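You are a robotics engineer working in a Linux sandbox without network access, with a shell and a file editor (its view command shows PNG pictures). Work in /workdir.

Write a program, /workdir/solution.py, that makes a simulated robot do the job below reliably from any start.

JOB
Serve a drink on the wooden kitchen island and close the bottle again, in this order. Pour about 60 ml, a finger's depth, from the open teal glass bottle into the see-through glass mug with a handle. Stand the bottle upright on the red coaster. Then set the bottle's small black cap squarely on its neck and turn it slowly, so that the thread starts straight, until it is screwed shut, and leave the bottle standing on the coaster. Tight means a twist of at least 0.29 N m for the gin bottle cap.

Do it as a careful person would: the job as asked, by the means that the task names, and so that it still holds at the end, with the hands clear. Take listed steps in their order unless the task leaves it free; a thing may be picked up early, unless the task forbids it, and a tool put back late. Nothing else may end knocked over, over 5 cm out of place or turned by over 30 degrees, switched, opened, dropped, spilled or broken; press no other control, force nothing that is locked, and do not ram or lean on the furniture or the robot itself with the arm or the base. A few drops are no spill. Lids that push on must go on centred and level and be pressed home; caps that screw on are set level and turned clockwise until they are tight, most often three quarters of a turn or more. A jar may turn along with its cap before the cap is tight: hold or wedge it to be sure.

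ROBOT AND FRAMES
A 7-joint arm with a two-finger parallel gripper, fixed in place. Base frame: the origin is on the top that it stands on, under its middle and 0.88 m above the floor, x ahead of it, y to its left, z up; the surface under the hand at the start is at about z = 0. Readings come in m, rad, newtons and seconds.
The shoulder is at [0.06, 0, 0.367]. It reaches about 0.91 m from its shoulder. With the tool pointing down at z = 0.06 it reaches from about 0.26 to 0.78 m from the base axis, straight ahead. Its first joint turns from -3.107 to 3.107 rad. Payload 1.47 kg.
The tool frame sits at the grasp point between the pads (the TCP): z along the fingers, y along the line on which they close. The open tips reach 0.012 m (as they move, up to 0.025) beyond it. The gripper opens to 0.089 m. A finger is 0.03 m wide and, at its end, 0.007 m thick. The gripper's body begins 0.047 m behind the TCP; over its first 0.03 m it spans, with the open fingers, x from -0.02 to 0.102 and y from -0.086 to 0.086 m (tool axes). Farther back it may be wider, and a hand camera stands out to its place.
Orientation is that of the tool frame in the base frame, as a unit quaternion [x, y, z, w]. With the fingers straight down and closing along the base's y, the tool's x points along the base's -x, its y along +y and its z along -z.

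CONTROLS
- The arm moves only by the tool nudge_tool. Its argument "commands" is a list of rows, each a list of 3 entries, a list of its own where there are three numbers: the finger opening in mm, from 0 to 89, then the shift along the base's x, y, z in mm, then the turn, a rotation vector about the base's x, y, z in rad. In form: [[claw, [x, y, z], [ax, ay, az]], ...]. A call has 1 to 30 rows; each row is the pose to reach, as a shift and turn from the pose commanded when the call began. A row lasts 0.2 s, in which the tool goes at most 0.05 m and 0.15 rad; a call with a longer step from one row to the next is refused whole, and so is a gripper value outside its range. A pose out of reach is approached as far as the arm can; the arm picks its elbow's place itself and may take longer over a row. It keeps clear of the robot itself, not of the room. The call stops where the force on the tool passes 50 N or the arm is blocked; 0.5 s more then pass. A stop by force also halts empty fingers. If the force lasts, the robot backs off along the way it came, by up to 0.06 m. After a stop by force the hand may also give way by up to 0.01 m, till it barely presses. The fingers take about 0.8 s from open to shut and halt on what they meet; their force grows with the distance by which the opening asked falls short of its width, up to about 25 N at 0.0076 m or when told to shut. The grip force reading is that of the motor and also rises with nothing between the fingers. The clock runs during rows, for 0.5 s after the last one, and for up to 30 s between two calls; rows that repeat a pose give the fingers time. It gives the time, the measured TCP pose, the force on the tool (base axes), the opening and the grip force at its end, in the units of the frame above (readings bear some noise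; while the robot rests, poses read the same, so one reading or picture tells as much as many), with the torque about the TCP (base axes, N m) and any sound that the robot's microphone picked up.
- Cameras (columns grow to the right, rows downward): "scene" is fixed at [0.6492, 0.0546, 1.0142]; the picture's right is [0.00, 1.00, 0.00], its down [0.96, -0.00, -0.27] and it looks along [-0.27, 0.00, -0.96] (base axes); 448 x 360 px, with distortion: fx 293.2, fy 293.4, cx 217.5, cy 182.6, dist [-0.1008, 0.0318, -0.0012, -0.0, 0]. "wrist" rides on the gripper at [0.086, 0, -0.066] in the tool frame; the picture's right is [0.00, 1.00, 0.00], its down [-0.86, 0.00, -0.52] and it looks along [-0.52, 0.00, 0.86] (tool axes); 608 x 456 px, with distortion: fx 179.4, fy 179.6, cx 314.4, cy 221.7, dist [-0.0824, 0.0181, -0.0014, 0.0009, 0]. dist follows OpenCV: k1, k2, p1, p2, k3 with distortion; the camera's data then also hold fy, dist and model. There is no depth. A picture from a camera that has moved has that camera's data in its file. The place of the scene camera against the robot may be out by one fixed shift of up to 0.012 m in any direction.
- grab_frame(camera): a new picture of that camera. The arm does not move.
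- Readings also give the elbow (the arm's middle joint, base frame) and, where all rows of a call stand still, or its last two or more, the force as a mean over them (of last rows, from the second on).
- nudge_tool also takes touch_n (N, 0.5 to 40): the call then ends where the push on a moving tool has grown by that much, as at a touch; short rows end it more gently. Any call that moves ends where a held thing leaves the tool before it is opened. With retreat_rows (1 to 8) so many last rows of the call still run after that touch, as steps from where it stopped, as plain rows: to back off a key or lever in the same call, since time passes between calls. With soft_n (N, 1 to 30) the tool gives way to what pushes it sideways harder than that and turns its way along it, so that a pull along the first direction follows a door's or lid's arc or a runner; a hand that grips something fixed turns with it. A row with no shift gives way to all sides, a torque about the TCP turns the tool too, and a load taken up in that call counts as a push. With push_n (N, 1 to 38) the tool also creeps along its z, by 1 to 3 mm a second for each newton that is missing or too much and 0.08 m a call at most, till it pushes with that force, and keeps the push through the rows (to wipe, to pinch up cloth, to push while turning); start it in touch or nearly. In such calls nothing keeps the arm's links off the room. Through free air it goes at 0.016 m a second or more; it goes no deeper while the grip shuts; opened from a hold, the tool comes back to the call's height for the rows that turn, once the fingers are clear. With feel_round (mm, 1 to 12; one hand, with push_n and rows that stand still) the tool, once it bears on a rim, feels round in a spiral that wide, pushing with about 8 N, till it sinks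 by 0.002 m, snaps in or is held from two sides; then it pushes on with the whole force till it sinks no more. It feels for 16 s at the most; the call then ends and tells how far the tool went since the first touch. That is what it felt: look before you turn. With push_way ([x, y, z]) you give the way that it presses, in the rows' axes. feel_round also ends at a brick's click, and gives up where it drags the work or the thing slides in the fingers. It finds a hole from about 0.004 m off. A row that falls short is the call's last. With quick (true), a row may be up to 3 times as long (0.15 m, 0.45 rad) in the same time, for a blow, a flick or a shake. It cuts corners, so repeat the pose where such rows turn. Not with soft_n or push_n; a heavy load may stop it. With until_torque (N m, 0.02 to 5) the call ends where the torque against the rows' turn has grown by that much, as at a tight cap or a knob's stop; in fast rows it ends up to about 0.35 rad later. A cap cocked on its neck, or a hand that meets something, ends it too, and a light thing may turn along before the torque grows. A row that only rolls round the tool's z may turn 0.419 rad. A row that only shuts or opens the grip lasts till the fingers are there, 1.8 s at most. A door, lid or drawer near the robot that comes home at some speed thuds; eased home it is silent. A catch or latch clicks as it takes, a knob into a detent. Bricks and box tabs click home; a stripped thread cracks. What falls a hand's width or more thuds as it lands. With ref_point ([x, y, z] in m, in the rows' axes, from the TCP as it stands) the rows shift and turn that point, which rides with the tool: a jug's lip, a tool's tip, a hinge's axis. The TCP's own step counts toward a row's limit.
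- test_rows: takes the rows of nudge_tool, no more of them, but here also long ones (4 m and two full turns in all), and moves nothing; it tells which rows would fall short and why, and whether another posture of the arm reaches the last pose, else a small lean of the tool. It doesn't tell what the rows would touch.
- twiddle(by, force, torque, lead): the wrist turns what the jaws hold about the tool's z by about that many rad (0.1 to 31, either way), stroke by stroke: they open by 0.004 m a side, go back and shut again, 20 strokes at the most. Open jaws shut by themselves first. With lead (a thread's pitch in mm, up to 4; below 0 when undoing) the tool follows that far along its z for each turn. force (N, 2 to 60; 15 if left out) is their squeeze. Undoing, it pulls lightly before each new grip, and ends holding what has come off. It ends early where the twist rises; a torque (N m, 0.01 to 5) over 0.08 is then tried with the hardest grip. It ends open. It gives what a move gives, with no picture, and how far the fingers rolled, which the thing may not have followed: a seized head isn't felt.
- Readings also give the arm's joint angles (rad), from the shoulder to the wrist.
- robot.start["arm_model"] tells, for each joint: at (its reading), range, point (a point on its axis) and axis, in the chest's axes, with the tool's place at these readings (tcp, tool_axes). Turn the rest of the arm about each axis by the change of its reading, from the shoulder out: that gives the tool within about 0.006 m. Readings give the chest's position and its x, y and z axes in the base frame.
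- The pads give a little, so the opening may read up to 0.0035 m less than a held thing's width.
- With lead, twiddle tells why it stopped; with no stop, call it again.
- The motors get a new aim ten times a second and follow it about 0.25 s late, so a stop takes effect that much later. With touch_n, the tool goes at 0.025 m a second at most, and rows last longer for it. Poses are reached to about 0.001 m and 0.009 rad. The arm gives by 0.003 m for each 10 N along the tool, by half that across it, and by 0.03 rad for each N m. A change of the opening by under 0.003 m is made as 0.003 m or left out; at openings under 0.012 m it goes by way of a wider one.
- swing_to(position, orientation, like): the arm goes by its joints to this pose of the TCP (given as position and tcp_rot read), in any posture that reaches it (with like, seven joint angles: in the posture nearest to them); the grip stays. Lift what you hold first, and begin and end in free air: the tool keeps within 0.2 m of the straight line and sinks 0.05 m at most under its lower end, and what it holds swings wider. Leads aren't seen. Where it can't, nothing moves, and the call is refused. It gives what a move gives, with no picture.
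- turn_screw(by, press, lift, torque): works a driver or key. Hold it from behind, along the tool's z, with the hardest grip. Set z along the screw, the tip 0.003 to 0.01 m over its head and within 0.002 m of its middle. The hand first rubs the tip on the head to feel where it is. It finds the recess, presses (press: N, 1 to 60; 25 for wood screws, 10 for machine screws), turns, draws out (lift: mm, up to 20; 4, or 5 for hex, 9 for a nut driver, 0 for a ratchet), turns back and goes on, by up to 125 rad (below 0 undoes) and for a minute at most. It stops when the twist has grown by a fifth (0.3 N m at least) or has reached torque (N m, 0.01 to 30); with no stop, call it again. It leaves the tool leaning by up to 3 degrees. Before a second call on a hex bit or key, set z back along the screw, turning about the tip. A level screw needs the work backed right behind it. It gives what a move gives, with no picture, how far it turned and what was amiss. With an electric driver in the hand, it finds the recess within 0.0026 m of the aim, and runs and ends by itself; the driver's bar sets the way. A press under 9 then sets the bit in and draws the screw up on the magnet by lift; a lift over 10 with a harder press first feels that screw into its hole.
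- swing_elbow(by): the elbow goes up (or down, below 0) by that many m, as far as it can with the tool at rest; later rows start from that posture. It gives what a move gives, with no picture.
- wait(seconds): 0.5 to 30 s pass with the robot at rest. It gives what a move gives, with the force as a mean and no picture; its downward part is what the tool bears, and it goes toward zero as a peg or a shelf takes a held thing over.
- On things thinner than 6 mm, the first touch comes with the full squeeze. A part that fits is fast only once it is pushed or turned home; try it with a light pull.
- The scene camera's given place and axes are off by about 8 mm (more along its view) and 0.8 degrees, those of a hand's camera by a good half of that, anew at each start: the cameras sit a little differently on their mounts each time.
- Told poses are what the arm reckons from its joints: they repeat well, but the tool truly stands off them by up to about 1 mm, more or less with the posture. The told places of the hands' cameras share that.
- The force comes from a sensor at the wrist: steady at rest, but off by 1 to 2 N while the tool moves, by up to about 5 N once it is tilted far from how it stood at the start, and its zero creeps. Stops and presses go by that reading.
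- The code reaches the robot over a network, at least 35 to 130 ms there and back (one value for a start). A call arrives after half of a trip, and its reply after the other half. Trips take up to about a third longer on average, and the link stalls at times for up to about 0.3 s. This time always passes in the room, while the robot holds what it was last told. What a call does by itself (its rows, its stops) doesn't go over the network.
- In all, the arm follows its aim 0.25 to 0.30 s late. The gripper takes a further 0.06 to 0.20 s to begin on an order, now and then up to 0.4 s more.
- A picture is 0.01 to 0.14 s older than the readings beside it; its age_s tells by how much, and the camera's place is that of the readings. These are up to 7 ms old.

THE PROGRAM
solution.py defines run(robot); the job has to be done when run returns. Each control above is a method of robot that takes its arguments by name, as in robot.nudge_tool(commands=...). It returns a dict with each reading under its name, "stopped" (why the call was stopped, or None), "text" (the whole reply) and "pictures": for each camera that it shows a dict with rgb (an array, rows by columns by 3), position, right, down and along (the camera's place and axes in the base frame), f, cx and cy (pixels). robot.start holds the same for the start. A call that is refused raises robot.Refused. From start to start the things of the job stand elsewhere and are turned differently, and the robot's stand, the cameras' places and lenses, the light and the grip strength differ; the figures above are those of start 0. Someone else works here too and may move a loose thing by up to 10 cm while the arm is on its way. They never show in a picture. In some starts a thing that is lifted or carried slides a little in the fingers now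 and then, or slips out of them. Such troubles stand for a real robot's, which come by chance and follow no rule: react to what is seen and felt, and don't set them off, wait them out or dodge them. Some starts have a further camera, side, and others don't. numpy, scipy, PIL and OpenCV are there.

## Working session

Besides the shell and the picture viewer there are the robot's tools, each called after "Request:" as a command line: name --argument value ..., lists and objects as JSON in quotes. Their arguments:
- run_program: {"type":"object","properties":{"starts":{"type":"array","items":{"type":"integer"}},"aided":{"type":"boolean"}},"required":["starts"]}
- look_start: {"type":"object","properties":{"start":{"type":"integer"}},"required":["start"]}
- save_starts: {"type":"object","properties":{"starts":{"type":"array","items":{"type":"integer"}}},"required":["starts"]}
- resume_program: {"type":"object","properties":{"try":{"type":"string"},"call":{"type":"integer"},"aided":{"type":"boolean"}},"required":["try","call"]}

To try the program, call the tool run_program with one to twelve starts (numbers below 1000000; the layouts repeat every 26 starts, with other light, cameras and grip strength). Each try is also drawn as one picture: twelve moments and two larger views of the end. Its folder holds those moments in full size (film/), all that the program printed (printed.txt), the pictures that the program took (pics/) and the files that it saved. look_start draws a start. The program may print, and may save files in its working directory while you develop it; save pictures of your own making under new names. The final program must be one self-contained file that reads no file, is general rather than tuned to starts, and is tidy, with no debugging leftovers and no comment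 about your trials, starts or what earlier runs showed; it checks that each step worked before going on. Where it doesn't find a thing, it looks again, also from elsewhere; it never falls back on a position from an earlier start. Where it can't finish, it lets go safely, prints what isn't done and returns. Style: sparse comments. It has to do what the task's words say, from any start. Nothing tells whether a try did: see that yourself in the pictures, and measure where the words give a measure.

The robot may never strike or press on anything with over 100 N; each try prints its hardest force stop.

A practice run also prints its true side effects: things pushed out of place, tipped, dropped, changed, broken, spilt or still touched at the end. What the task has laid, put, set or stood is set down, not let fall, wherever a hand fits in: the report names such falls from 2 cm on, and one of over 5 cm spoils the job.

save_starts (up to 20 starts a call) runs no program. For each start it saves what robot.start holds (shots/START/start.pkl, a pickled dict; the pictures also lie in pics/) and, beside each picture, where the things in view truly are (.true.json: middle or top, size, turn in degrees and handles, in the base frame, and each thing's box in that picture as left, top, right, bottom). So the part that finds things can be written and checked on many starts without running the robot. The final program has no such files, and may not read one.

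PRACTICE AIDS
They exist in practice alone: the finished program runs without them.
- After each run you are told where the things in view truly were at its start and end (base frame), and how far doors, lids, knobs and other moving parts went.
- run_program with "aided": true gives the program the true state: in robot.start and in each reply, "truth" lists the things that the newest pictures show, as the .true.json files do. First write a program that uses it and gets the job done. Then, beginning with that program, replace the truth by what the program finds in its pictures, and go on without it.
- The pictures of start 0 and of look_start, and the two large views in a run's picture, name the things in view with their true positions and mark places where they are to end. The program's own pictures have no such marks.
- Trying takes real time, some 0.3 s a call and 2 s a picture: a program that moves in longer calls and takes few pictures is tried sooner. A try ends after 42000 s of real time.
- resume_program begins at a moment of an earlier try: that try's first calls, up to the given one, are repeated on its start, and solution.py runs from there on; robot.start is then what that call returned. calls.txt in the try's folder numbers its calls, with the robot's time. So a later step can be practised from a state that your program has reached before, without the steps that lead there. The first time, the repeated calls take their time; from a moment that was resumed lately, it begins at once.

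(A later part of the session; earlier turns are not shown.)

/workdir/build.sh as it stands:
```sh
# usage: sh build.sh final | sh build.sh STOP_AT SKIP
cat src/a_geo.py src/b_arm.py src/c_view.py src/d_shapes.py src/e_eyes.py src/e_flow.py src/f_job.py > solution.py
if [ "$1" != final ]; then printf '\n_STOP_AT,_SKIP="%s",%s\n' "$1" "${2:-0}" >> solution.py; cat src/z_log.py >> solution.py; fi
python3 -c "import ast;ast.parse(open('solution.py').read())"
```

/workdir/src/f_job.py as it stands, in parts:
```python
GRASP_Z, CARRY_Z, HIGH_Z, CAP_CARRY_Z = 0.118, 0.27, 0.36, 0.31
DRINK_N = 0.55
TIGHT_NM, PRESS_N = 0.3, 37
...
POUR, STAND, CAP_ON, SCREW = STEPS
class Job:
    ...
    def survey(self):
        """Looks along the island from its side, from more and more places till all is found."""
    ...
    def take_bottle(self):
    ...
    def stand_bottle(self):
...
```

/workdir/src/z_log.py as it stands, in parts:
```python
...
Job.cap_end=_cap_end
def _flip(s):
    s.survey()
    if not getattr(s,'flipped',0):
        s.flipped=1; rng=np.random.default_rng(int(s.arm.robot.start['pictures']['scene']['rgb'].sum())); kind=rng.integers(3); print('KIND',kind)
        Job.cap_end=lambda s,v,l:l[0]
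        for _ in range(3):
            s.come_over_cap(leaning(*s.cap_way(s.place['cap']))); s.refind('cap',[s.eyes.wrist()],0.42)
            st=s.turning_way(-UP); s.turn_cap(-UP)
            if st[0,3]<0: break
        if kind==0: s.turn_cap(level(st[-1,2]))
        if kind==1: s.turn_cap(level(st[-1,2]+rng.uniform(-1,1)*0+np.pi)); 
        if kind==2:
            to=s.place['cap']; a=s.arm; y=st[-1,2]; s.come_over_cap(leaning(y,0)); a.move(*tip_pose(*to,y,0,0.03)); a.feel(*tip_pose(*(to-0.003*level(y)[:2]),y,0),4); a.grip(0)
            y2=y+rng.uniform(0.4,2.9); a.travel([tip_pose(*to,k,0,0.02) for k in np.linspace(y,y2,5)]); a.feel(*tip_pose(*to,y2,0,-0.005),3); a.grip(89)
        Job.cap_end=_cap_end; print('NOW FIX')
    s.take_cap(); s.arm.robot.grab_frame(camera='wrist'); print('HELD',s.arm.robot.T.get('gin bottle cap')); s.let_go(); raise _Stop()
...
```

```bash
cd /workdir; cat src/c_view.py src/d_shapes.py src/e_eyes.py src/e_flow.py
```

```text
class View:
    """A picture, as the logarithm of its colours, with its camera."""

    def __init__(self, data):
        self.log = np.log(cv2.GaussianBlur(data["rgb"].astype(np.float32), (0, 0), 0.6) + 12)
        self.axes = np.array([data["right"], data["down"], data["along"]], float).T
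        self.position = np.array(data["position"], float)
        self.focal = np.array([data["f"], data.get("fy", data["f"])])
        self.centre = np.array([data["cx"], data["cy"]])
        self.dist = data.get("dist", np.zeros(5))

    def placed(self, position, axes):
        view = copy.copy(self)
        view.position, view.axes = position, axes
        return view

    def pixels(self, points):
        local = (points - self.position) @ self.axes
        x, y = np.moveaxis(np.clip(local[..., :2] / np.maximum(local[..., 2:], 1e-6), -4, 4), -1, 0)
        k1, k2, p1, p2, k3 = self.dist
        r = x * x + y * y
        gain = 1 + r * (k1 + r * (k2 + r * k3))
        bent = [x * gain + 2 * p1 * x * y + p2 * (r + 2 * x * x), y * gain + 2 * p2 * x * y + p1 * (r + 2 * y * y)]
        return np.stack(bent, -1) * self.focal + self.centre

    def colours(self, points):
        u, v = np.moveaxis(self.pixels(points).astype(np.float32), -1, 0)
        return cv2.remap(self.log, u, v, cv2.INTER_LINEAR, borderValue=(np.nan,) * 3)

    def sides(self, points, normals, gap):
        """The colours just inside and just outside an outline."""
        pixel = np.linalg.norm(points - self.position, axis=-1, keepdims=True) / self.focal[0]
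        offset = np.maximum(gap, 1.2 * pixel) * normals / np.linalg.norm(normals, axis=-1, keepdims=True)
        return self.colours(points - offset), self.colours(points + offset)

    def rim(self, feet, radius, height, angles):
        """Points of level circles, and their outward normals across the line of sight."""
        radial = level(angles)
        points = feet[:, None] + np.expand_dims(radius, -1) * radial + np.expand_dims(height, -1) * UP
        sight = points - self.position
        lift = -np.sign(sight[..., 2:]) * np.sum(radial * sight, -1, keepdims=True)
        return points, radial * np.abs(sight[..., 2:]) + lift * UP

    def outline(self, feet, profile):
        """Points and normals on the silhouettes of round things, and which of them show."""
        towards = self.position - feet
        facing = np.arctan2(towards[:, 1:2], towards[:, :1])
        distance = np.hypot(towards[:, 1:2], towards[:, :1])
        share = np.linspace(0.06, 0.94, 8)
        parts, before = [], 0 * facing
        for (r0, z0), (r1, z1) in zip(profile, profile[1:]):
            slope = (r1 - r0) / (z1 - z0)
            grazing = np.arccos(np.clip((r0 + slope * (towards[:, 2:] - z0)) / distance, -1, 1))
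            for side in (-1, 1):
                flank = self.rim(feet, r0 + (r1 - r0) * share, z0 + (z1 - z0) * share, facing + side * grazing)[0]
                normals = level(facing + side * grazing + 0 * share) - slope * UP
                parts.append((flank, normals, np.repeat(np.sin(grazing) > 0.05, 8, 1)))
                arc = self.rim(feet, r0, z0, facing + side * (before + (grazing - before) * share))
                parts.append((*arc, np.repeat(grazing - before > 0.05, 8, 1)))
            before = grazing
        top = self.rim(feet, *profile[-1], facing + np.pi + (np.pi - before) * np.linspace(-0.95, 0.95, 16))
        parts.append((*top, np.repeat(before < 3, 16, 1)))
        return [np.concatenate(part, 1) for part in zip(*parts)]


def search(score, centre, half, step, finest):
    """The parameters near centre at which score(candidates, step) is highest, from coarse to fine."""
    centre, half = np.array(centre, float), np.array(half, float) * np.ones(len(centre))
    while True:
        spans = [step * np.arange(-count, count + 1) for count in np.round(half / step)]
        candidates = centre + np.stack(np.meshgrid(*spans), -1).reshape(-1, len(centre))
        values = np.concatenate([score(candidates[k:k + 4000], step) for k in range(0, len(candidates), 4000)])
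        centre = candidates[values.argmax()]
        if step <= finest:
            return centre, values.max()
        half, step = np.minimum(half, 2 * step), step / 2.5


def finger_edges():
    """Points on the outline of the open fingers and their outward normals, in the tool frame."""
    edges = [((-0.015, 0.0444, -0.014), (-0.015, 0.0444, 0.009), (0, -1, 0), 8),
             ((-0.012, 0.0444, 0.012), (0.011, 0.0444, 0.012), (0, -1, 0), 8),
             ((0.015, 0.0464, 0.012), (0.015, 0.0504, 0.012), (0.8, 0, 0.6), 5),
             ((0.015, 0.0516, 0.010), (0.015, 0.0516, 0.001), (0, 1, 0), 6)]
    points = np.vstack([np.linspace(start, end, count) for start, end, _, count in edges])
    normals = np.vstack([[normal] * count for _, _, normal, count in edges])
    return np.vstack([points, points * [1, -1, 1]]), np.vstack([normals, normals * [1, -1, 1]])


def soft_mean(values, weights=None):
    return np.average(np.nan_to_num(np.tanh(values)), -1, weights)


def outline_step(view, feet, profile, gap):
    points, normals, shown = view.outline(feet, profile)
    inside, outside = view.sides(points, normals, gap)
    return inside - outside, shown


def bottle_score(view, feet, gap):
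    step, shown = outline_step(view, feet, BOTTLE, gap)
    return soft_mean(step @ [-4, 4, 0], shown)


def mug_score(view, feet, gap):
    step, shown = outline_step(view, feet, MUG, gap)
    return soft_mean(np.maximum(step @ [-1.5, -1.5, -1.5] - 6 * np.abs(step @ [1, -1, 0]), -0.2), shown)


def cap_score(view, feet, gap):
    step, shown = outline_step(view, feet, CAP, gap)
    return soft_mean(step @ [-1.2, 0, 0], shown)


def cap_contrast(view, feet, gap):
    points, normals, shown = view.outline(feet, CAP)
    inside, outside = np.exp(view.sides(points, normals, gap))
    return np.average(np.nan_to_num(outside - inside)[..., 0], -1, shown)


def cap_fit(views, near, end):
    """Fits a cap with one end along end, towards the camera; tells the score, its spot and its closed end."""
    def brightness(view, foot, radius, height):
        return view.colours(view.rim(foot, radius, height, ALL_ROUND)[0]) @ [0.5, 0.5, 0]

    def feet(spots):
        return (np.c_[spots, np.zeros(len(spots))] + offset) @ axes

    wood = np.nanmedian(brightness(views[-1], at(near, 0)[None], 0.04, 0))
    axes = np.eye(3) if end[2] else leaning(heading(end), np.pi / 2)
    views = [view.placed(view.position @ axes, axes.T @ view.axes) for view in views]
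    offset = (0.012 if end[2] else 0.0175) * UP - 0.012 * end
    spot, value = search(lambda spots, gap: sum(cap_contrast(view, feet(spots), gap) for view in views),
                         near, 0.015, 0.003, 0.0005)
    hollow = wood - np.percentile(brightness(views[-1], feet(spot[None]), 0.01, 0.024), 30) > 2
    return value, spot, -end if hollow else end


def coaster_score(view, feet, gap):
    inside, outside = (view.colours(view.rim(feet, radius, COASTER_Z, ALL_ROUND)[0])
                       for radius in (0.044 - gap, 0.064 + gap))
    return soft_mean((inside - outside) @ [3, -3, 0])


def neck_score(view, feet, gap):
    """The inner edge of the dark ring round the neck, and the bottle's outline, seen from above."""
    inside, outside = view.sides(*view.rim(feet, NECK_RADIUS, RING_Z + 0.001, ALL_ROUND), gap)
    return soft_mean((inside - outside) @ [1, 1, 0]) + bottle_score(view, feet, gap)


def ring_score(view, feet, gap):
    """The same ring as a dark band, seen from close by."""
    points, normals = view.rim(feet, 0.015, RING_Z, ALL_ROUND)
    band, around = view.sides(points, normals, 0.0012 - gap), view.sides(points, normals, 0.0012 + gap)
    return sum(soft_mean(1.5 * (light - dark)[..., 1]) for dark, light in zip(band, around)) / 2


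def find_island(views):
    """The island's edge, where its yellow wood meets the floor."""
    yaws, offsets = (a.ravel() for a in np.meshgrid(np.arange(-1.2, 1.2, 0.025), np.arange(0, 0.36, 0.008)))
    out = level(yaws + np.pi / 2)[:, None]
    edges = level(yaws)[:, None] * np.linspace(0.25, 0.9, 20)[:, None] + out * offsets[:, None, None]
    steps = [view.colours(edges - gap * out) - view.colours(edges + gap * out)
             for view in views for gap in (0.01, 0.03)]
    best = np.nan_to_num(np.clip(np.array(steps) @ [0, 1, -1], -0.2, 0.2)).mean((0, 2)).argmax()
    return Room(yaws[best], offsets[best])


SCORES = {"coaster": coaster_score, "bottle": bottle_score, "cap": cap_score, "mug": mug_score}


class Eyes:
    """The cameras. The open fingers tell where the wrist camera truly sits on its mount."""

    def __init__(self, arm):
        self.arm = arm
        view = View(arm.robot.start["pictures"]["wrist"])
        self.mount, self.mount_axes = arm.axes.T @ (view.position - arm.position), arm.axes.T @ view.axes
        self.wrist_shift, self.scene_shift, self.finger_views = np.zeros(3), np.zeros(3), []

    def grab(self, camera):
        return View(self.arm.robot.grab_frame(camera=camera)["pictures"][camera])

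    def calibrate(self):
        """Fits the fingers in all pictures that show them open, and puts those pictures' places right."""
        points, normals = finger_edges()
        views = [view.placed(self.mount, self.mount_axes) for view in self.finger_views]

        def score(shifts, gap):
            shifted = points - (shifts @ self.mount_axes.T)[:, None]
            inside, outside = np.concatenate([view.sides(shifted, normals, gap) for view in views], 2)
            return soft_mean((outside - inside) @ [1.5, 0, -0.75])

        shift = search(score, [0, 0, 0.012], [0.014, 0.014, 0.024], 0.002, 0.0002)[0]
        for view in self.finger_views:
            view.position = view.position + view.axes @ (shift - self.wrist_shift)
        self.wrist_shift = shift

    def wrist(self, pose=None):
        """A new picture of the wrist camera, with the tool where it is or at the pose given."""
        position, axes = pose or (self.arm.position, self.arm.axes)
        mount = self.mount + self.mount_axes @ self.wrist_shift
        view = self.grab("wrist").placed(position + axes @ mount, axes @ self.mount_axes)
        if self.arm.width > 0.088 and len(self.finger_views) < 6:
            self.finger_views.append(view)
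            self.calibrate()
        return view

    def scene(self):
        view = self.grab("scene")
        return view.placed(view.position + self.scene_shift, view.axes)

    def held_ring(self, expected):
        """Where the neck ring of the held bottle is, in the tool frame."""
        axes = sideways(0.0)
        view, foot = self.wrist((np.zeros(3), axes)), axes @ expected - RING_Z * UP

        def score(feet, gap):
            doubt = 0.3 * np.tanh(np.linalg.norm(feet - foot, axis=1) / 0.02)
            return 2 * bottle_score(view, feet, gap) + ring_score(view, feet, gap) - doubt

        foot = search(score, foot - 0.036 * UP, [0.018, 0.002, 0.044], 0.002, 0.0004)[0]
        return axes.T @ (foot + RING_Z * UP) * [1, 0, 1]


class Flow:
    """The weight that has run out of the bottle, for many guesses at the tilt at which it begins to run."""

    WEIGHT_PER_RAD, EBB, LAG_S = 11.5, 0.14, 0.5

    def __init__(self, likely):
        self.likely, self.onsets = likely, np.arange(1.0, 2.4, 0.001)
        self.odds = (1 + ((self.onsets - likely) / 0.05) ** 2) ** -2
        self.odds /= self.odds.sum()
        self.poured, self.above_lip, self.since = 0 * self.onsets, 0 * self.onsets, 0.0
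        self.rested, self.total = 0, None

    def by(self, moment):
        """What stands above the lip runs off as over a weir."""
        left = (1 + self.EBB * self.above_lip ** 0.5 * (moment - self.since)) ** -2
        return self.poured + self.above_lip * (1 - left)

    def tip(self, moment, tilt):
        self.poured, self.since, self.rested = self.by(moment - self.LAG_S), moment - self.LAG_S, 0
        self.above_lip = np.maximum(self.WEIGHT_PER_RAD * (tilt - self.onsets) - self.poured, 0)

    def weighed(self, moment, weight):
        """Held and poured weight add up to the same, but the sensor's zero jumps with each move."""
        total = weight + self.by(moment - self.LAG_S)
        if self.total is not None:
            self.odds *= (1 + ((total - self.total) / (0.05 if self.rested else 0.7)) ** 2) ** -7
            self.odds /= self.odds.sum()
        self.rested, self.total = self.rested + 1, total

    def time_for(self, weight):
        """When to tip back so that this weight is out."""
        moments = self.since + np.arange(0, 60, 0.25)
        return np.interp(weight, self.by(moments[:, None]) @ self.odds, moments, right=np.inf) - self.LAG_S

    def tilt_for(self, weight):
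        """A tilt at which hardly more than this weight can run out."""
        return np.interp(0.1, np.cumsum(self.odds), self.onsets) + weight / self.WEIGHT_PER_RAD
```

```bash
cd /workdir; python3 - <<'E'
p='src/z_log.py'; s=open(p).read()
s=s.replace("""def _flip(s):
    s.survey()
    if not getattr(s,'flipped',0):
""","""def _flip(s):
    Job.cap_end=_cap_end
    s.survey()
    if STAND not in s.done:
        s.done.add(POUR); s.take_bottle(); s.stand_bottle()
    if not getattr(s,'flipped',0):
""")
open(p,'w').write(s)
E
sh build.sh flip 1
```

```text
(no output)
```

Request:
run_program --starts '[80,81,82,83,84,85]' --aided true

```text
start 80: the program ran to its end; ended at 161 s after 93 calls; force stops 0; side effects: none; picture: runs/033_start80/film.png
truly, at the start (base frame, m): gin bottle middle [0.679, -0.035, 0.122], turned 115.0 degrees; glass mug middle [0.328, 0.097, 0.05], turned -166.0 degrees; coaster middle [0.514, 0.028, 0.003], turned -148.0 degrees; blender lid middle [0.35, -0.45, 0.3], turned 180.0 degrees; milk jug middle [0.26, -0.162, 0.065], turned 90.0 degrees; blender jug middle [0.325, -0.45, 0.203], turned -180.0 degrees; strawberry middle [0.373, -0.139, 0.015], turned -3.0 degrees; strawberry middle [0.378, -0.189, 0.017], turned 1.0 degrees; strawberry middle [0.425, -0.161, 0.016], turned 22.0 degrees; strawberry middle [0.417, -0.195, 0.017], turned -13.0 degrees; strawberry middle [0.452, -0.141, 0.015], turned -105.0 degrees; punnet middle [0.42, -0.17, 0.015], turned 0.0 degrees; strawberry middle [0.461, -0.194, 0.016], turned -20.0 degrees; blender rotor middle [0.35, -0.45, 0.127], turned to -0.0 degrees (shut 0.0, open 360.0); blender speed dial middle [0.35, -0.362, 0.048], turned to 0.0 degrees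 (shut 0.0, open 120.0); cream jug middle [0.59, -0.173, 0.045], turned 90.0 degrees
truly, at the end (base frame, m): gin bottle middle [0.516, 0.032, 0.128], turned 100.0 degrees; glass mug middle [0.328, 0.097, 0.05], turned -166.0 degrees; coaster middle [0.514, 0.028, 0.003], turned -148.0 degrees; gin bottle cap middle [0.671, 0.089, 0.012], turned -159.0 degrees; cream jug middle [0.59, -0.173, 0.045], turned 90.0 degrees; teaspoon middle [0.69, -0.18, 0.004], turned 85.0 degrees
truly, parts that move: blender rotor turns from 0 (shut) to 360 (open) degrees: -0 at the start, -0 to -0 on the way, -0 at the end; blender speed dial turns from 0 (shut) to 120 (open) degrees: 0 at the start, 0 to 0 on the way, 0 at the end; mixer whisk turns from 0 (shut) to 360 (open) degrees: -0 at the start, -0 to -0 on the way, -0 at the end; mixer head turns from 0 (shut) to 52 (open) degrees: -0 at the start, -0 to -0 on the way, -0 at the end

start 81: the program ran to its end; ended at 197 s after 105 calls; force stops 0; side effects: none; picture: runs/033_start81/film.png
truly, at the start (base frame, m): gin bottle middle [0.608, 0.024, 0.122], turned 97.0 degrees; glass mug middle [0.283, 0.109, 0.05], turned 160.0 degrees; coaster middle [0.502, 0.116, 0.003], turned -92.0 degrees; blender lid middle [0.3, -0.45, 0.3], turned 180.0 degrees; blender jug middle [0.275, -0.45, 0.203], turned -180.0 degrees; blender rotor middle [0.3, -0.45, 0.127], turned to -0.0 degrees (shut 0.0, open 360.0); mixer head middle [0.64, -0.441, 0.247], turned to -0.0 degrees (shut 0.0, open 52.0); blender speed dial middle [0.3, -0.362, 0.048], turned to 0.0 degrees (shut 0.0, open 120.0); strawberry middle [0.367, -0.195, 0.017], turned -13.0 degrees; milk jug middle [0.21, -0.162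, 0.065], turned 90.0 degrees; strawberry middle [0.411, -0.194, 0.016], turned -20.0 degrees; jug blender middle [0.3, -0.45, 0.067], turned 180.0 degrees; strawberry middle [0.328, -0.189, 0.017], turned 1.0 degrees; strawberry middle [0.375, -0.161, 0.016], turned 22.0 degrees; cream jug middle [0.54, -0.173, 0.045], turned 90.0 degrees; punnet middle [0.37, -0.17, 0.015], turned 0.0 degrees
truly, at the end (base frame, m): gin bottle middle [0.499, 0.115, 0.128], turned 102.0 degrees; glass mug middle [0.283, 0.109, 0.05], turned 160.0 degrees; coaster middle [0.502, 0.116, 0.003], turned -92.0 degrees; gin bottle cap middle [0.663, 0.119, 0.012], turned 55.0 degrees
truly, parts that move: blender rotor turns from 0 (shut) to 360 (open) degrees: -0 at the start, -0 to -0 on the way, -0 at the end; mixer head turns from 0 (shut) to 52 (open) degrees: -0 at the start, -0 to -0 on the way, -0 at the end; blender speed dial turns from 0 (shut) to 120 (open) degrees: 0 at the start, 0 to 0 on the way, 0 at the end; mixer whisk turns from 0 (shut) to 360 (open) degrees: -0 at the start, -0 to -0 on the way, -0 at the end

start 82: the program ran to its end; ended at 96 s after 63 calls; force stops 0; side effects: none; picture: runs/033_start82/film.png
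truly, at the start (base frame, m): gin bottle middle [0.643, -0.053, 0.122], turned -87.0 degrees; glass mug middle [0.273, 0.06, 0.05], turned 94.0 degrees; coaster middle [0.662, 0.082, 0.003], turned 124.0 degrees
truly, at the end (base frame, m): gin bottle middle [0.662, 0.087, 0.128], turned -70.0 degrees; glass mug middle [0.273, 0.06, 0.05], turned 94.0 degrees; coaster middle [0.662, 0.082, 0.003], turned 124.0 degrees; gin bottle cap middle [0.769, 0.031, 0.012], turned 0.0 degrees; batter jug middle [0.85, -0.203, 0.055], turned 90.0 degrees; teaspoon middle [0.69, -0.18, 0.004], turned 85.0 degrees; cream jug middle [0.59, -0.173, 0.045], turned 90.0 degrees; fork middle [0.745, -0.2, 0.002], turned 92.0 degrees
truly, parts that move: mixer whisk turns from 0 (shut) to 360 (open) degrees: -0 at the start, -0 to -0 on the way, -0 at the end

start 83: the program ran to its end; ended at 179 s after 106 calls; force stops 0; side effects: none; picture: runs/033_start83/film.png
truly, at the start (base frame, m): gin bottle middle [0.653, -0.012, 0.122], turned -142.0 degrees; glass mug middle [0.265, -0.012, 0.05], turned -103.0 degrees; coaster middle [0.508, 0.041, 0.003], turned -101.0 degrees; milk jug middle [0.26, -0.162, 0.065], turned 90.0 degrees; strawberry middle [0.373, -0.139, 0.015], turned -3.0 degrees; strawberry middle [0.425, -0.161, 0.016], turned 22.0 degrees; strawberry middle [0.452, -0.141, 0.015], turned -105.0 degrees; strawberry middle [0.378, -0.189, 0.017], turned 1.0 degrees; blender lid middle [0.35, -0.45, 0.3], turned 180.0 degrees; strawberry middle [0.417, -0.195, 0.017], turned -13.0 degrees; punnet middle [0.42, -0.17, 0.015], turned 0.0 degrees; strawberry middle [0.461, -0.194, 0.016], turned -20.0 degrees; cream jug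 middle [0.59, -0.173, 0.045], turned 90.0 degrees; blender jug middle [0.325, -0.45, 0.203], turned -180.0 degrees
truly, at the end (base frame, m): gin bottle middle [0.508, 0.044, 0.128], turned -154.0 degrees; glass mug middle [0.265, -0.012, 0.05], turned -103.0 degrees; coaster middle [0.508, 0.041, 0.003], turned -101.0 degrees; gin bottle cap middle [0.665, 0.092, 0.012], turned 53.0 degrees; cream jug middle [0.59, -0.173, 0.045], turned 90.0 degrees; teaspoon middle [0.69, -0.18, 0.004], turned 85.0 degrees
truly, parts that move: mixer whisk turns from 0 (shut) to 360 (open) degrees: -0 at the start, -0 to -0 on the way, -0 at the end

start 84: the program ran to its end; ended at 194 s after 105 calls; force stops 0; side effects: none; picture: runs/033_start84/film.png
truly, at the start (base frame, m): gin bottle middle [0.64, 0.114, 0.122], turned -98.0 degrees; glass mug middle [0.203, 0.097, 0.05], turned -160.0 degrees; coaster middle [0.466, 0.059, 0.003], turned 114.0 degrees
truly, at the end (base frame, m): gin bottle middle [0.464, 0.06, 0.128], turned -121.0 degrees; glass mug middle [0.203, 0.097, 0.05], turned -160.0 degrees; coaster middle [0.466, 0.059, 0.003], turned 114.0 degrees; gin bottle cap middle [0.669, 0.096, 0.012], turned 180.0 degrees; cream jug middle [0.54, -0.173, 0.045], turned 90.0 degrees; teaspoon middle [0.64, -0.18, 0.004], turned 85.0 degrees
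truly, parts that move: mixer whisk turns from 0 (shut) to 360 (open) degrees: -0 at the start, -0 to -0 on the way, -0 at the end

start 85: the program ran to its end; ended at 158 s after 91 calls; force stops 0; side effects: none; picture: runs/033_start85/film.png
truly, at the start (base frame, m): gin bottle middle [0.659, -0.005, 0.122], turned -150.0 degrees; glass mug middle [0.297, 0.047, 0.05], turned -179.0 degrees; coaster middle [0.486, -0.035, 0.003], turned 84.0 degrees; blender lid middle [0.35, -0.45, 0.3], turned 180.0 degrees; blender jug middle [0.325, -0.45, 0.203], turned -180.0 degrees; blender rotor middle [0.35, -0.45, 0.127], turned to -0.0 degrees (shut 0.0, open 360.0); blender speed dial middle [0.35, -0.362, 0.048], turned to 0.0 degrees (shut 0.0, open 120.0); jug blender middle [0.35, -0.45, 0.067], turned 180.0 degrees; milk jug middle [0.26, -0.162, 0.065], turned 90.0 degrees; mixer head middle [0.69, -0.441, 0.247], turned to -0.0 degrees (shut 0.0, open 52.0); strawberry middle [0.378, -0.189, 0.017], turned 1.0 degrees; strawberry middle [0.417, -0.195, 0.017], turned -13.0 degrees; strawberry middle [0.461, -0.194, 0.016], turned -20.0 degrees; strawberry middle [0.425, -0.161, 0.016], turned 22.0 degrees; strawberry middle [0.373, -0.139, 0.015], turned -3.0 degrees; punnet middle [0.42, -0.17, 0.015], turned 0.0 degrees
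truly, at the end (base frame, m): gin bottle middle [0.488, -0.029, 0.128], turned -172.0 degrees; glass mug middle [0.297, 0.047, 0.05], turned -179.0 degrees; coaster middle [0.486, -0.035, 0.003], turned 84.0 degrees; gin bottle cap middle [0.673, 0.078, 0.012], turned -140.0 degrees; cream jug middle [0.59, -0.173, 0.045], turned 90.0 degrees; teaspoon middle [0.69, -0.18, 0.004], turned 85.0 degrees
truly, parts that move: blender rotor turns from 0 (shut) to 360 (open) degrees: -0 at the start, -0 to -0 on the way, -0 at the end; blender speed dial turns from 0 (shut) to 120 (open) degrees: 0 at the start, 0 to 0 on the way, 0 at the end; mixer head turns from 0 (shut) to 52 (open) degrees: -0 at the start, -0 to -0 on the way, -0 at the end; mixer whisk turns from 0 (shut) to 360 (open) degrees: -0 at the start, -0 to -0 on the way, -0 at the end
```

```bash
cd /workdir; for s in 80 81 82 83 84 85; do echo "--- $s"; grep -E "KIND|NOW FIX|HELD|Trouble|Not done|> end|^== (turn_cap|free_cap|take_cap)|Traceback|Error" runs/033_start$s/printed.txt | cut -c1-220; done
```

```text
--- 80
KIND 1
== turn_cap
== turn_cap
NOW FIX
== take_cap
  > end [ 0.29 -0.96 -0.  ] [0.678  0.0827] ([0.677, 0.084, 0.017], -165.0, 90)
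== turn_cap
  > end [ 0.29 -0.96 -0.  ] [0.6768 0.0844] ([0.677, 0.084, 0.017], -165.0, 90)
  > end [0. 0. 1.] [0.6695 0.0892] ([0.668, 0.09, 0.012], -159.0, 0)
HELD {'name': 'gin bottle cap', 'centre': [0.67, 0.09, 0.292], 'size': [0.035, 0.035, 0.024], 'yaw': -158.0, 'tilt': 0, 'foot_top_z': [0.28, 0.304]}
--- 81
KIND 0
== turn_cap
== turn_cap
NOW FIX
== take_cap
  > end [-0. -0. -1.] [0.6675 0.1065] ([0.666, 0.106, 0.012], -34.0, 180)
== turn_cap
  > end [ 0.29 -0.96 -0.  ] [0.6638 0.1107] ([0.664, 0.108, 0.017], 17.0, 90)
== turn_cap
  > end [ 0.29 -0.96 -0.  ] [0.6649 0.1078] ([0.664, 0.108, 0.017], 17.0, 90)
  > end [0. 0. 1.] [0.6615 0.1212] ([0.662, 0.118, 0.012], 55.0, 0)
HELD {'name': 'gin bottle cap', 'centre': [0.662, 0.118, 0.293], 'size': [0.035, 0.035, 0.024], 'yaw': 55.0, 'tilt': 0, 'foot_top_z': [0.281, 0.306]}
--- 82
KIND 1
Trouble: there is no free way for the arm
== take_cap
  > end [0. 0. 1.] [0.7693 0.0304] ([0.77, 0.03, 0.012], 0.0, 0)
HELD {'name': 'gin bottle cap', 'centre': [0.769, 0.03, 0.293], 'size': [0.035, 0.035, 0.024], 'yaw': 0.0, 'tilt': 0, 'foot_top_z': [0.281, 0.305]}
--- 83
KIND 0
== turn_cap
== turn_cap
NOW FIX
== take_cap
  > end [-0. -0. -1.] [0.6677 0.0815] ([0.667, 0.082, 0.012], -19.0, 180)
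== turn_cap
  > end [ 0.29 -0.96 -0.  ] [0.666  0.0833] ([0.666, 0.084, 0.017], 15.0, 90)
== turn_cap
  > end [ 0.29 -0.96 -0.  ] [0.666  0.0845] ([0.666, 0.084, 0.017], 15.0, 90)
  > end [0. 0. 1.] [0.6645 0.09  ] ([0.664, 0.091, 0.012], 53.0, 0)
HELD {'name': 'gin bottle cap', 'centre': [0.664, 0.091, 0.293], 'size': [0.035, 0.035, 0.024], 'yaw': 53.0, 'tilt': 1, 'foot_top_z': [0.281, 0.305]}
--- 84
KIND 1
== turn_cap
== turn_cap
== turn_cap
NOW FIX
== take_cap
  > end [ 0.29 -0.96 -0.  ] [0.6709 0.0883] ([0.67, 0.089, 0.017], -164.0, 90)
== turn_cap
  > end [ 0.29 -0.96 -0.  ] [0.6704 0.0887] ([0.67, 0.089, 0.017], -164.0, 90)
  > end [0. 0. 1.] [0.6692 0.0958] ([0.668, 0.096, 0.012], 180.0, 0)
HELD {'name': 'gin bottle cap', 'centre': [0.571, 0.079, 0.296], 'size': [0.035, 0.035, 0.024], 'yaw': 180.0, 'tilt': 0, 'foot_top_z': [0.284, 0.308]}
--- 85
KIND 1
== turn_cap
== turn_cap
NOW FIX
== take_cap
  > end [ 0.38 -0.92 -0.  ] [0.6755 0.0718] ([0.674, 0.072, 0.017], -165.0, 90)
== turn_cap
  > end [ 0.38 -0.92 -0.  ] [0.6738 0.0722] ([0.674, 0.072, 0.017], -165.0, 90)
  > end [0. 0. 1.] [0.6747 0.079 ] ([0.673, 0.079, 0.012], -139.0, 0)
HELD {'name': 'gin bottle cap', 'centre': [0.586, 0.028, 0.297], 'size': [0.035, 0.035, 0.024], 'yaw': -140.0, 'tilt': 0, 'foot_top_z': [0.285, 0.309]}
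```

```bash
cd /workdir; sh build.sh level 0; cat t_lev2.py
```

```text
from data import *
import sys
for f in 'a_geo b_arm c_view d_shapes'.split(): exec(open('src/%s.py'%f).read())
ims=[];L=[]
for run in sorted(sum((glob.glob(a) for a in sys.argv[1:]),[])):
    P=[m for m in pics(run) if '_inspect' in m['stack'][:3]]
    if not P: continue
    m=P[-1]; v=true_view(View,m,run); t=m['truth']['glass mug']; c=at(np.array(t['centre'][:2])-0.015*level(np.radians(t['yaw']))[:2],0)
    f=heading(v.position-c); A=f+np.linspace(-1.2,1.2,260); Z=np.linspace(0.04,-0.005,361)
    pts=c+0.0345*level(A)[None]+Z[:,None,None]*UP; u=v.pixels(pts).astype(np.float32)
    im=cv2.remap(data(m['file'])['rgb'],u[...,0],u[...,1],cv2.INTER_CUBIC).astype(float); im=(255*(im/np.percentile(im,99)).clip(0,1)**0.8).astype(np.uint8)
    im=np.hstack([im,np.zeros((361,50,3),np.uint8)])
    for z in range(0,40):
        y=(40-z)*8; cv2.line(im,(260,y),(266+8*(z%5==0),y),(255,255,255),1)
        if z%5==0: cv2.putText(im,str(z),(278,y+4),0,0.4,(255,255,255),1)
    pl=[l.split()[1][:5] for l in open(run+'/printed.txt') if 'poured' in l]
    ims.append(im); L.append('%s %s cz%.0f'%(run[10:],pl[0],1000*v.position[2]))
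sheet(ims,4,labels=L)
```

Request:
run_program --starts '[86,87,88,89,90,91,92,93,94,95,96,97]' --aided true

```text
start 86: the program ran to its end; ended at 92 s after 68 calls; force stops 0; side effects: none; picture: runs/034_start86/film.png
truly, at the start (base frame, m): gin bottle middle [0.662, 0.048, 0.122], turned 94.0 degrees; glass mug middle [0.302, -0.004, 0.05], turned -63.0 degrees; coaster middle [0.516, 0.077, 0.003], turned 177.0 degrees
truly, at the end (base frame, m): gin bottle middle [0.512, 0.077, 0.128], turned 82.0 degrees; glass mug middle [0.302, -0.004, 0.05], turned -63.0 degrees; coaster middle [0.516, 0.077, 0.003], turned 177.0 degrees
truly, parts that move: mixer whisk turns from 0 (shut) to 360 (open) degrees: -0 at the start, -0 to -0 on the way, -0 at the end

start 87: the program ran to its end; ended at 93 s after 67 calls; force stops 0; side effects: none; picture: runs/034_start87/film.png
truly, at the start (base frame, m): gin bottle middle [0.65, -0.031, 0.122], turned -179.0 degrees; glass mug middle [0.335, 0.051, 0.05], turned -147.0 degrees; coaster middle [0.512, 0.108, 0.003], turned -13.0 degrees
truly, at the end (base frame, m): gin bottle middle [0.512, 0.113, 0.128], turned -174.0 degrees; glass mug middle [0.335, 0.051, 0.05], turned -146.0 degrees; coaster middle [0.512, 0.108, 0.003], turned -13.0 degrees
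truly, parts that move: mixer whisk turns from 0 (shut) to 360 (open) degrees: -0 at the start, -0 to -0 on the way, -0 at the end

start 88: the program ran to its end; ended at 83 s after 65 calls; force stops 0; side effects: none; picture: runs/034_start88/film.png
truly, at the start (base frame, m): gin bottle middle [0.623, 0.081, 0.122], turned -81.0 degrees; glass mug middle [0.25, 0.036, 0.05], turned 52.0 degrees; coaster middle [0.5, -0.02, 0.003], turned 0.0 degrees; blender lid middle [0.35, -0.45, 0.3], turned 180.0 degrees; blender jug middle [0.325, -0.45, 0.203], turned -180.0 degrees; mixer head middle [0.69, -0.441, 0.247], turned to -0.0 degrees (shut 0.0, open 52.0); blender rotor middle [0.35, -0.45, 0.127], turned to -0.0 degrees (shut 0.0, open 360.0); cream jug middle [0.59, -0.173, 0.045], turned 90.0 degrees; strawberry middle [0.417, -0.195, 0.017], turned -13.0 degrees; strawberry middle [0.461, -0.194, 0.016], turned -20.0 degrees; milk jug middle [0.26, -0.162, 0.065], turned 90.0 degrees; blender speed dial middle [0.35, -0.362, 0.048], turned to 0.0 degrees (shut 0.0, open 120.0); strawberry middle [0.425, -0.161, 0.016], turned 22.0 degrees; strawberry middle [0.378, -0.189, 0.017], turned 1.0 degrees; strawberry middle [0.452, -0.141, 0.015], turned -105.0 degrees
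truly, at the end (base frame, m): gin bottle middle [0.505, -0.024, 0.128], turned -102.0 degrees; glass mug middle [0.25, 0.036, 0.05], turned 52.0 degrees; coaster middle [0.5, -0.02, 0.003], turned 0.0 degrees
truly, parts that move: mixer head turns from 0 (shut) to 52 (open) degrees: -0 at the start, -0 to -0 on the way, -0 at the end; blender rotor turns from 0 (shut) to 360 (open) degrees: -0 at the start, -0 to -0 on the way, -0 at the end; blender speed dial turns from 0 (shut) to 120 (open) degrees: 0 at the start, 0 to 0 on the way, 0 at the end

start 89: the program ran to its end; ended at 87 s after 66 calls; force stops 0; side effects: none; picture: runs/034_start89/film.png
truly, at the start (base frame, m): gin bottle middle [0.772, 0.105, 0.122], turned -92.0 degrees; glass mug middle [0.301, 0.104, 0.05], turned 3.0 degrees; coaster middle [0.524, 0.011, 0.003], turned 88.0 degrees
truly, at the end (base frame, m): gin bottle middle [0.525, 0.012, 0.128], turned -126.0 degrees; glass mug middle [0.301, 0.104, 0.05], turned 3.0 degrees; coaster middle [0.524, 0.011, 0.003], turned 88.0 degrees

start 90: the program ran to its end; ended at 86 s after 71 calls; force stops 0; side effects: none; picture: runs/034_start90/film.png
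truly, at the start (base frame, m): gin bottle middle [0.506, 0.106, 0.122], turned -26.0 degrees; glass mug middle [0.357, 0.08, 0.05], turned 145.0 degrees; coaster middle [0.504, -0.05, 0.003], turned 92.0 degrees; blender lid middle [0.35, -0.45, 0.3], turned 180.0 degrees; blender jug middle [0.325, -0.45, 0.203], turned -180.0 degrees; milk jug middle [0.26, -0.162, 0.065], turned 90.0 degrees; strawberry middle [0.373, -0.139, 0.015], turned -3.0 degrees; strawberry middle [0.378, -0.189, 0.017], turned 1.0 degrees; strawberry middle [0.417, -0.195, 0.017], turned -13.0 degrees; strawberry middle [0.425, -0.161, 0.016], turned 22.0 degrees; strawberry middle [0.452, -0.141, 0.015], turned -105.0 degrees; punnet middle [0.42, -0.17, 0.015], turned 0.0 degrees; strawberry middle [0.461, -0.194, 0.016], turned -20.0 degrees; blender rotor middle [0.35, -0.45, 0.127], turned to -0.0 degrees (shut 0.0, open 360.0); blender speed dial middle [0.35, -0.362, 0.048], turned to 0.0 degrees (shut 0.0, open 120.0); cream jug middle [0.59, -0.173, 0.045], turned 90.0 degrees
truly, at the end (base frame, m): gin bottle middle [0.504, -0.049, 0.128], turned -44.0 degrees; glass mug middle [0.357, 0.08, 0.05], turned 145.0 degrees; coaster middle [0.504, -0.05, 0.003], turned 92.0 degrees
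truly, parts that move: blender rotor turns from 0 (shut) to 360 (open) degrees: -0 at the start, -0 to -0 on the way, -0 at the end; blender speed dial turns from 0 (shut) to 120 (open) degrees: 0 at the start, 0 to 0 on the way, 0 at the end

start 91: the program ran to its end; ended at 88 s after 66 calls; force stops 0; side effects: none; picture: runs/034_start91/film.png
truly, at the start (base frame, m): gin bottle middle [0.649, -0.017, 0.122], turned -136.0 degrees; glass mug middle [0.305, 0.098, 0.05], turned 158.0 degrees; coaster middle [0.51, -0.014, 0.003], turned -178.0 degrees; blender lid middle [0.35, -0.45, 0.3], turned 180.0 degrees; blender jug middle [0.325, -0.45, 0.203], turned -180.0 degrees; milk jug middle [0.26, -0.162, 0.065], turned 90.0 degrees; blender rotor middle [0.35, -0.45, 0.127], turned to -0.0 degrees (shut 0.0, open 360.0)
truly, at the end (base frame, m): gin bottle middle [0.51, -0.01, 0.127], turned -146.0 degrees; glass mug middle [0.305, 0.098, 0.05], turned 158.0 degrees; coaster middle [0.51, -0.014, 0.003], turned -178.0 degrees
truly, parts that move: blender rotor turns from 0 (shut) to 360 (open) degrees: -0 at the start, -0 to -0 on the way, -0 at the end; mixer whisk turns from 0 (shut) to 360 (open) degrees: -0 at the start, -0 to -0 on the way, -0 at the end; blender speed dial turns from 0 (shut) to 120 (open) degrees: 0 at the start, 0 to 0 on the way, 0 at the end

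start 92: the program ran to its end; ended at 91 s after 66 calls; force stops 0; side effects: none; picture: runs/034_start92/film.png
truly, at the start (base frame, m): gin bottle middle [0.603, 0.084, 0.122], turned 32.0 degrees; glass mug middle [0.388, 0.07, 0.05], turned -28.0 degrees; coaster middle [0.487, -0.049, 0.003], turned -88.0 degrees
truly, at the end (base frame, m): gin bottle middle [0.49, -0.053, 0.128], turned -9.0 degrees; glass mug middle [0.388, 0.07, 0.05], turned -28.0 degrees; coaster middle [0.487, -0.049, 0.003], turned -88.0 degrees
truly, parts that move: blender speed dial turns from 0 (shut) to 120 (open) degrees: 0 at the start, 0 to 0 on the way, 0 at the end

start 93: the program ran to its end; ended at 82 s after 68 calls; force stops 0; side effects: none; picture: runs/034_start93/film.png
truly, at the start (base frame, m): gin bottle middle [0.492, -0.399, 0.122], turned 76.0 degrees; glass mug middle [0.206, -0.062, 0.05], turned -65.0 degrees; coaster middle [0.29, -0.205, 0.003], turned -49.0 degrees
truly, at the end (base frame, m): gin bottle middle [0.292, -0.206, 0.128], turned 39.0 degrees; glass mug middle [0.206, -0.062, 0.05], turned -65.0 degrees; coaster middle [0.29, -0.205, 0.003], turned -49.0 degrees

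start 94: the program ran to its end; ended at 94 s after 66 calls; force stops 0; side effects: none; picture: runs/034_start94/film.png
truly, at the start (base frame, m): gin bottle middle [0.69, 0.111, 0.122], turned -90.0 degrees; glass mug middle [0.241, 0.063, 0.05], turned -150.0 degrees; coaster middle [0.638, -0.025, 0.003], turned -66.0 degrees
truly, at the end (base frame, m): gin bottle middle [0.638, -0.021, 0.128], turned -107.0 degrees; glass mug middle [0.241, 0.063, 0.05], turned -150.0 degrees; coaster middle [0.638, -0.025, 0.003], turned -66.0 degrees
truly, parts that move: mixer whisk turns from 0 (shut) to 360 (open) degrees: -0 at the start, -0 to -0 on the way, -0 at the end

start 95: the program ran to its end; ended at 82 s after 65 calls; force stops 0; side effects: none; picture: runs/034_start95/film.png
truly, at the start (base frame, m): gin bottle middle [0.636, 0.017, 0.122], turned -73.0 degrees; glass mug middle [0.251, 0.049, 0.05], turned 142.0 degrees; coaster middle [0.408, -0.034, 0.003], turned 116.0 degrees; strawberry middle [0.402, -0.141, 0.015], turned -105.0 degrees; strawberry middle [0.375, -0.161, 0.016], turned 22.0 degrees; milk jug middle [0.21, -0.162, 0.065], turned 90.0 degrees; strawberry middle [0.323, -0.139, 0.015], turned -3.0 degrees; cream jug middle [0.54, -0.173, 0.045], turned 90.0 degrees; blender lid middle [0.3, -0.45, 0.3], turned 180.0 degrees; strawberry middle [0.367, -0.195, 0.017], turned -13.0 degrees; strawberry middle [0.411, -0.194, 0.016], turned -20.0 degrees; punnet middle [0.37, -0.17, 0.015], turned 0.0 degrees; strawberry middle [0.328, -0.189, 0.017], turned 1.0 degrees
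truly, at the end (base frame, m): gin bottle middle [0.413, -0.034, 0.128], turned -113.0 degrees; glass mug middle [0.251, 0.049, 0.05], turned 142.0 degrees; coaster middle [0.408, -0.034, 0.003], turned 116.0 degrees
truly, parts that move: mixer whisk turns from 0 (shut) to 360 (open) degrees: -0 at the start, -0 to -0 on the way, -0 at the end; blender speed dial turns from 0 (shut) to 120 (open) degrees: 0 at the start, 0 to 0 on the way, 0 at the end

start 96: the program ran to its end; ended at 90 s after 69 calls; force stops 0; side effects: none; picture: runs/034_start96/film.png
truly, at the start (base frame, m): gin bottle middle [0.681, -0.041, 0.122], turned 63.0 degrees; glass mug middle [0.236, 0.116, 0.05], turned -172.0 degrees; coaster middle [0.523, -0.024, 0.003], turned 10.0 degrees; milk jug middle [0.26, -0.162, 0.065], turned 90.0 degrees; strawberry middle [0.373, -0.139, 0.015], turned -3.0 degrees; strawberry middle [0.452, -0.141, 0.015], turned -105.0 degrees; strawberry middle [0.425, -0.161, 0.016], turned 22.0 degrees; blender lid middle [0.35, -0.45, 0.3], turned 180.0 degrees; strawberry middle [0.378, -0.189, 0.017], turned 1.0 degrees; strawberry middle [0.417, -0.195, 0.017], turned -13.0 degrees; punnet middle [0.42, -0.17, 0.015], turned 0.0 degrees; strawberry middle [0.461, -0.194, 0.016], turned -20.0 degrees; cream jug middle [0.59, -0.173, 0.045], turned 90.0 degrees; blender jug middle [0.325, -0.45, 0.203], turned -180.0 degrees
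truly, at the end (base frame, m): gin bottle middle [0.522, -0.021, 0.128], turned 50.0 degrees; glass mug middle [0.236, 0.116, 0.05], turned -172.0 degrees; coaster middle [0.523, -0.024, 0.003], turned 10.0 degrees
truly, parts that move: mixer whisk turns from 0 (shut) to 360 (open) degrees: -0 at the start, -0 to -0 on the way, -0 at the end; mixer head turns from 0 (shut) to 52 (open) degrees: -0 at the start, -0 to -0 on the way, -0 at the end

start 97: the program ran to its end; ended at 79 s after 66 calls; force stops 0; side effects: none; picture: runs/034_start97/film.png
truly, at the start (base frame, m): gin bottle middle [0.637, 0.037, 0.122], turned -63.0 degrees; glass mug middle [0.305, 0.102, 0.05], turned -27.0 degrees; coaster middle [0.369, -0.049, 0.003], turned 97.0 degrees; blender lid middle [0.35, -0.45, 0.3], turned 180.0 degrees; blender jug middle [0.325, -0.45, 0.203], turned -180.0 degrees; blender speed dial middle [0.35, -0.362, 0.048], turned to 0.0 degrees (shut 0.0, open 120.0); jug blender middle [0.35, -0.45, 0.067], turned 180.0 degrees; mixer head middle [0.69, -0.441, 0.247], turned to -0.0 degrees (shut 0.0, open 52.0); milk jug middle [0.26, -0.162, 0.065], turned 90.0 degrees; strawberry middle [0.378, -0.189, 0.017], turned 1.0 degrees; strawberry middle [0.417, -0.195, 0.017], turned -13.0 degrees; frothing jug middle [0.086, -0.413, 0.097], turned 130.0 degrees; strawberry middle [0.461, -0.194, 0.016], turned -20.0 degrees
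truly, at the end (base frame, m): gin bottle middle [0.372, -0.049, 0.128], turned -111.0 degrees; glass mug middle [0.305, 0.102, 0.05], turned -27.0 degrees; coaster middle [0.369, -0.049, 0.003], turned 97.0 degrees
truly, parts that move: blender speed dial turns from 0 (shut) to 120 (open) degrees: 0 at the start, 0 to 0 on the way, 0 at the end; mixer head turns from 0 (shut) to 52 (open) degrees: -0 at the start, -0 to -0 on the way, -0 at the end; mixer whisk turns from 0 (shut) to 360 (open) degrees: -0 at the start, -0 to -0 on the way, -0 at the end
```

```bash
cd /workdir; grep -E "Trouble|Not done|poured|Traceback|inspect failed" runs/034_*/printed.txt | cut -c1-160; python3 t_lev2.py 'runs/034*'
```

```text
runs/034_start86/printed.txt:  poured 0.5466166876036176 weight 7.1
runs/034_start87/printed.txt:  poured 0.4883853854987724 weight 6.9
runs/034_start88/printed.txt:  poured 0.46431641800989 weight 6.6000000000000005
runs/034_start89/printed.txt:  poured 0.4979691793557859 weight 6.800000000000001
runs/034_start90/printed.txt:  poured 0.5182642219424201 weight 6.699999999999999
runs/034_start91/printed.txt:  poured 0.52145641987762 weight 7.3
runs/034_start92/printed.txt:  poured 0.5016401468067981 weight 7.2
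runs/034_start93/printed.txt:  poured 0.45763684078286543 weight 7.2
runs/034_start94/printed.txt:  poured 0.48096906348251445 weight 7.1000000000000005
runs/034_start95/printed.txt:  poured 0.46461696080992887 weight 7.1
runs/034_start96/printed.txt:  poured 0.5144501761837317 weight 7.4
runs/034_start97/printed.txt:  poured 0.5363047419866656 weight 6.9
```

View /workdir/view/m.png

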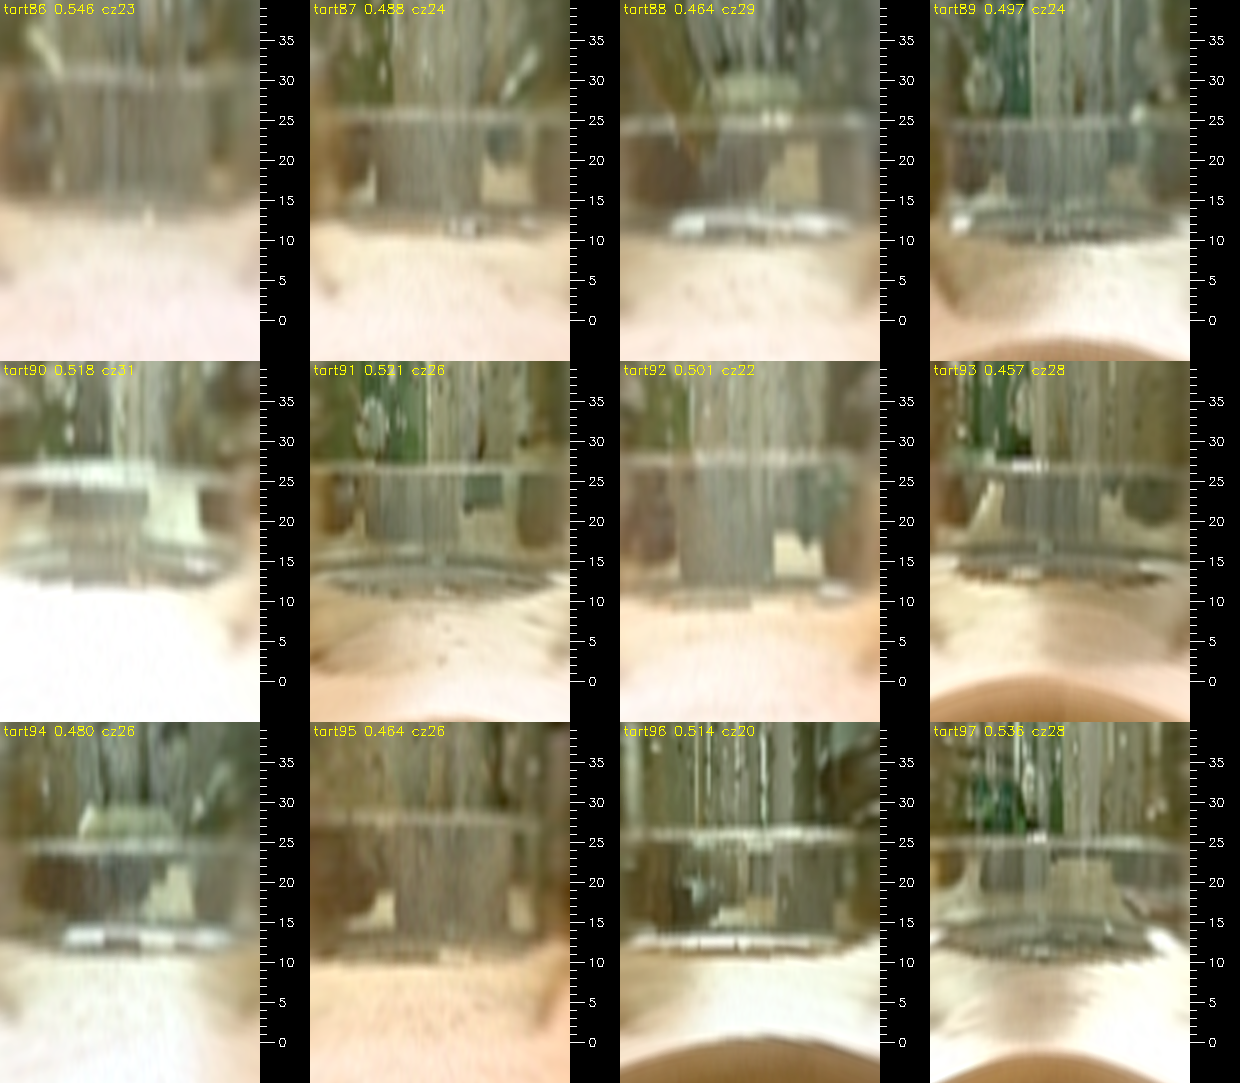

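```bash
cd /workdir; sed -i 's/^DRINK_N = 0.55/DRINK_N = 0.56/' src/f_job.py; rm -rf old/src6; cp -r src old/src6; sh build.sh final; cp solution.py old/final_b.py; wc solution.py; awk 'length>120{print FILENAME": "FNR}' solution.py; grep -n "#" solution.py; grep -n -i -E "truth|open\(|pickle|print" solution.py
python3 - <<'E'
import ast,re
src=open('solution.py').read(); t=ast.parse(src)
names=set()
for n in ast.walk(t):
    if isinstance(n,(ast.FunctionDef,ast.ClassDef)): names.add(n.name)
    if isinstance(n,ast.Name) and isinstance(n.ctx,ast.Store): names.add(n.id)
    if isinstance(n,ast.Attribute) and isinstance(n.ctx,ast.Store): names.add(n.attr)
    if isinstance(n,ast.arg): names.add(n.arg)
print([n for n in names if len(re.findall(r'\b'+n+r'\b',src))<2])
import builtins
top={n.name for n in t.body if isinstance(n,(ast.FunctionDef,ast.ClassDef))}|{'np','cv2','copy','time','contextlib','Rotation'}
print({n.id for n in ast.walk(t) if isinstance(n,ast.Name) and isinstance(n.ctx,ast.Load)}-names-top-set(dir(builtins)))
for f in ast.walk(t):
    if isinstance(f,ast.FunctionDef):
        st={n.id for n in ast.walk(f) if isinstance(n,ast.Name) and isinstance(n.ctx,ast.Store)}|{a.arg for a in f.args.args}
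        ld={n.id for n in ast.walk(f) if isinstance(n,ast.Name) and isinstance(n.ctx,ast.Load)}
        if st-ld-{'_','self'}: print(f.name,st-ld-{'_','self'})
E
```

```text
 1141  6307 54352 solution.py
13:# Shapes, as (radius, height) from the foot upwards.
80:# Balls (x, y, z, radius) that cover the hand and a held bottle, in the tool frame.
549:    # Planning
590:    # Finding things
657:    # The bottle
763:    # Pouring
828:    # The cap
1132:            print("Trouble:", trouble)
1137:            print("Trouble in letting go:", trouble)
1141:    print("Not done:", "; ".join(step for step in STEPS if step not in job.done))
[]
{'trouble'}
```

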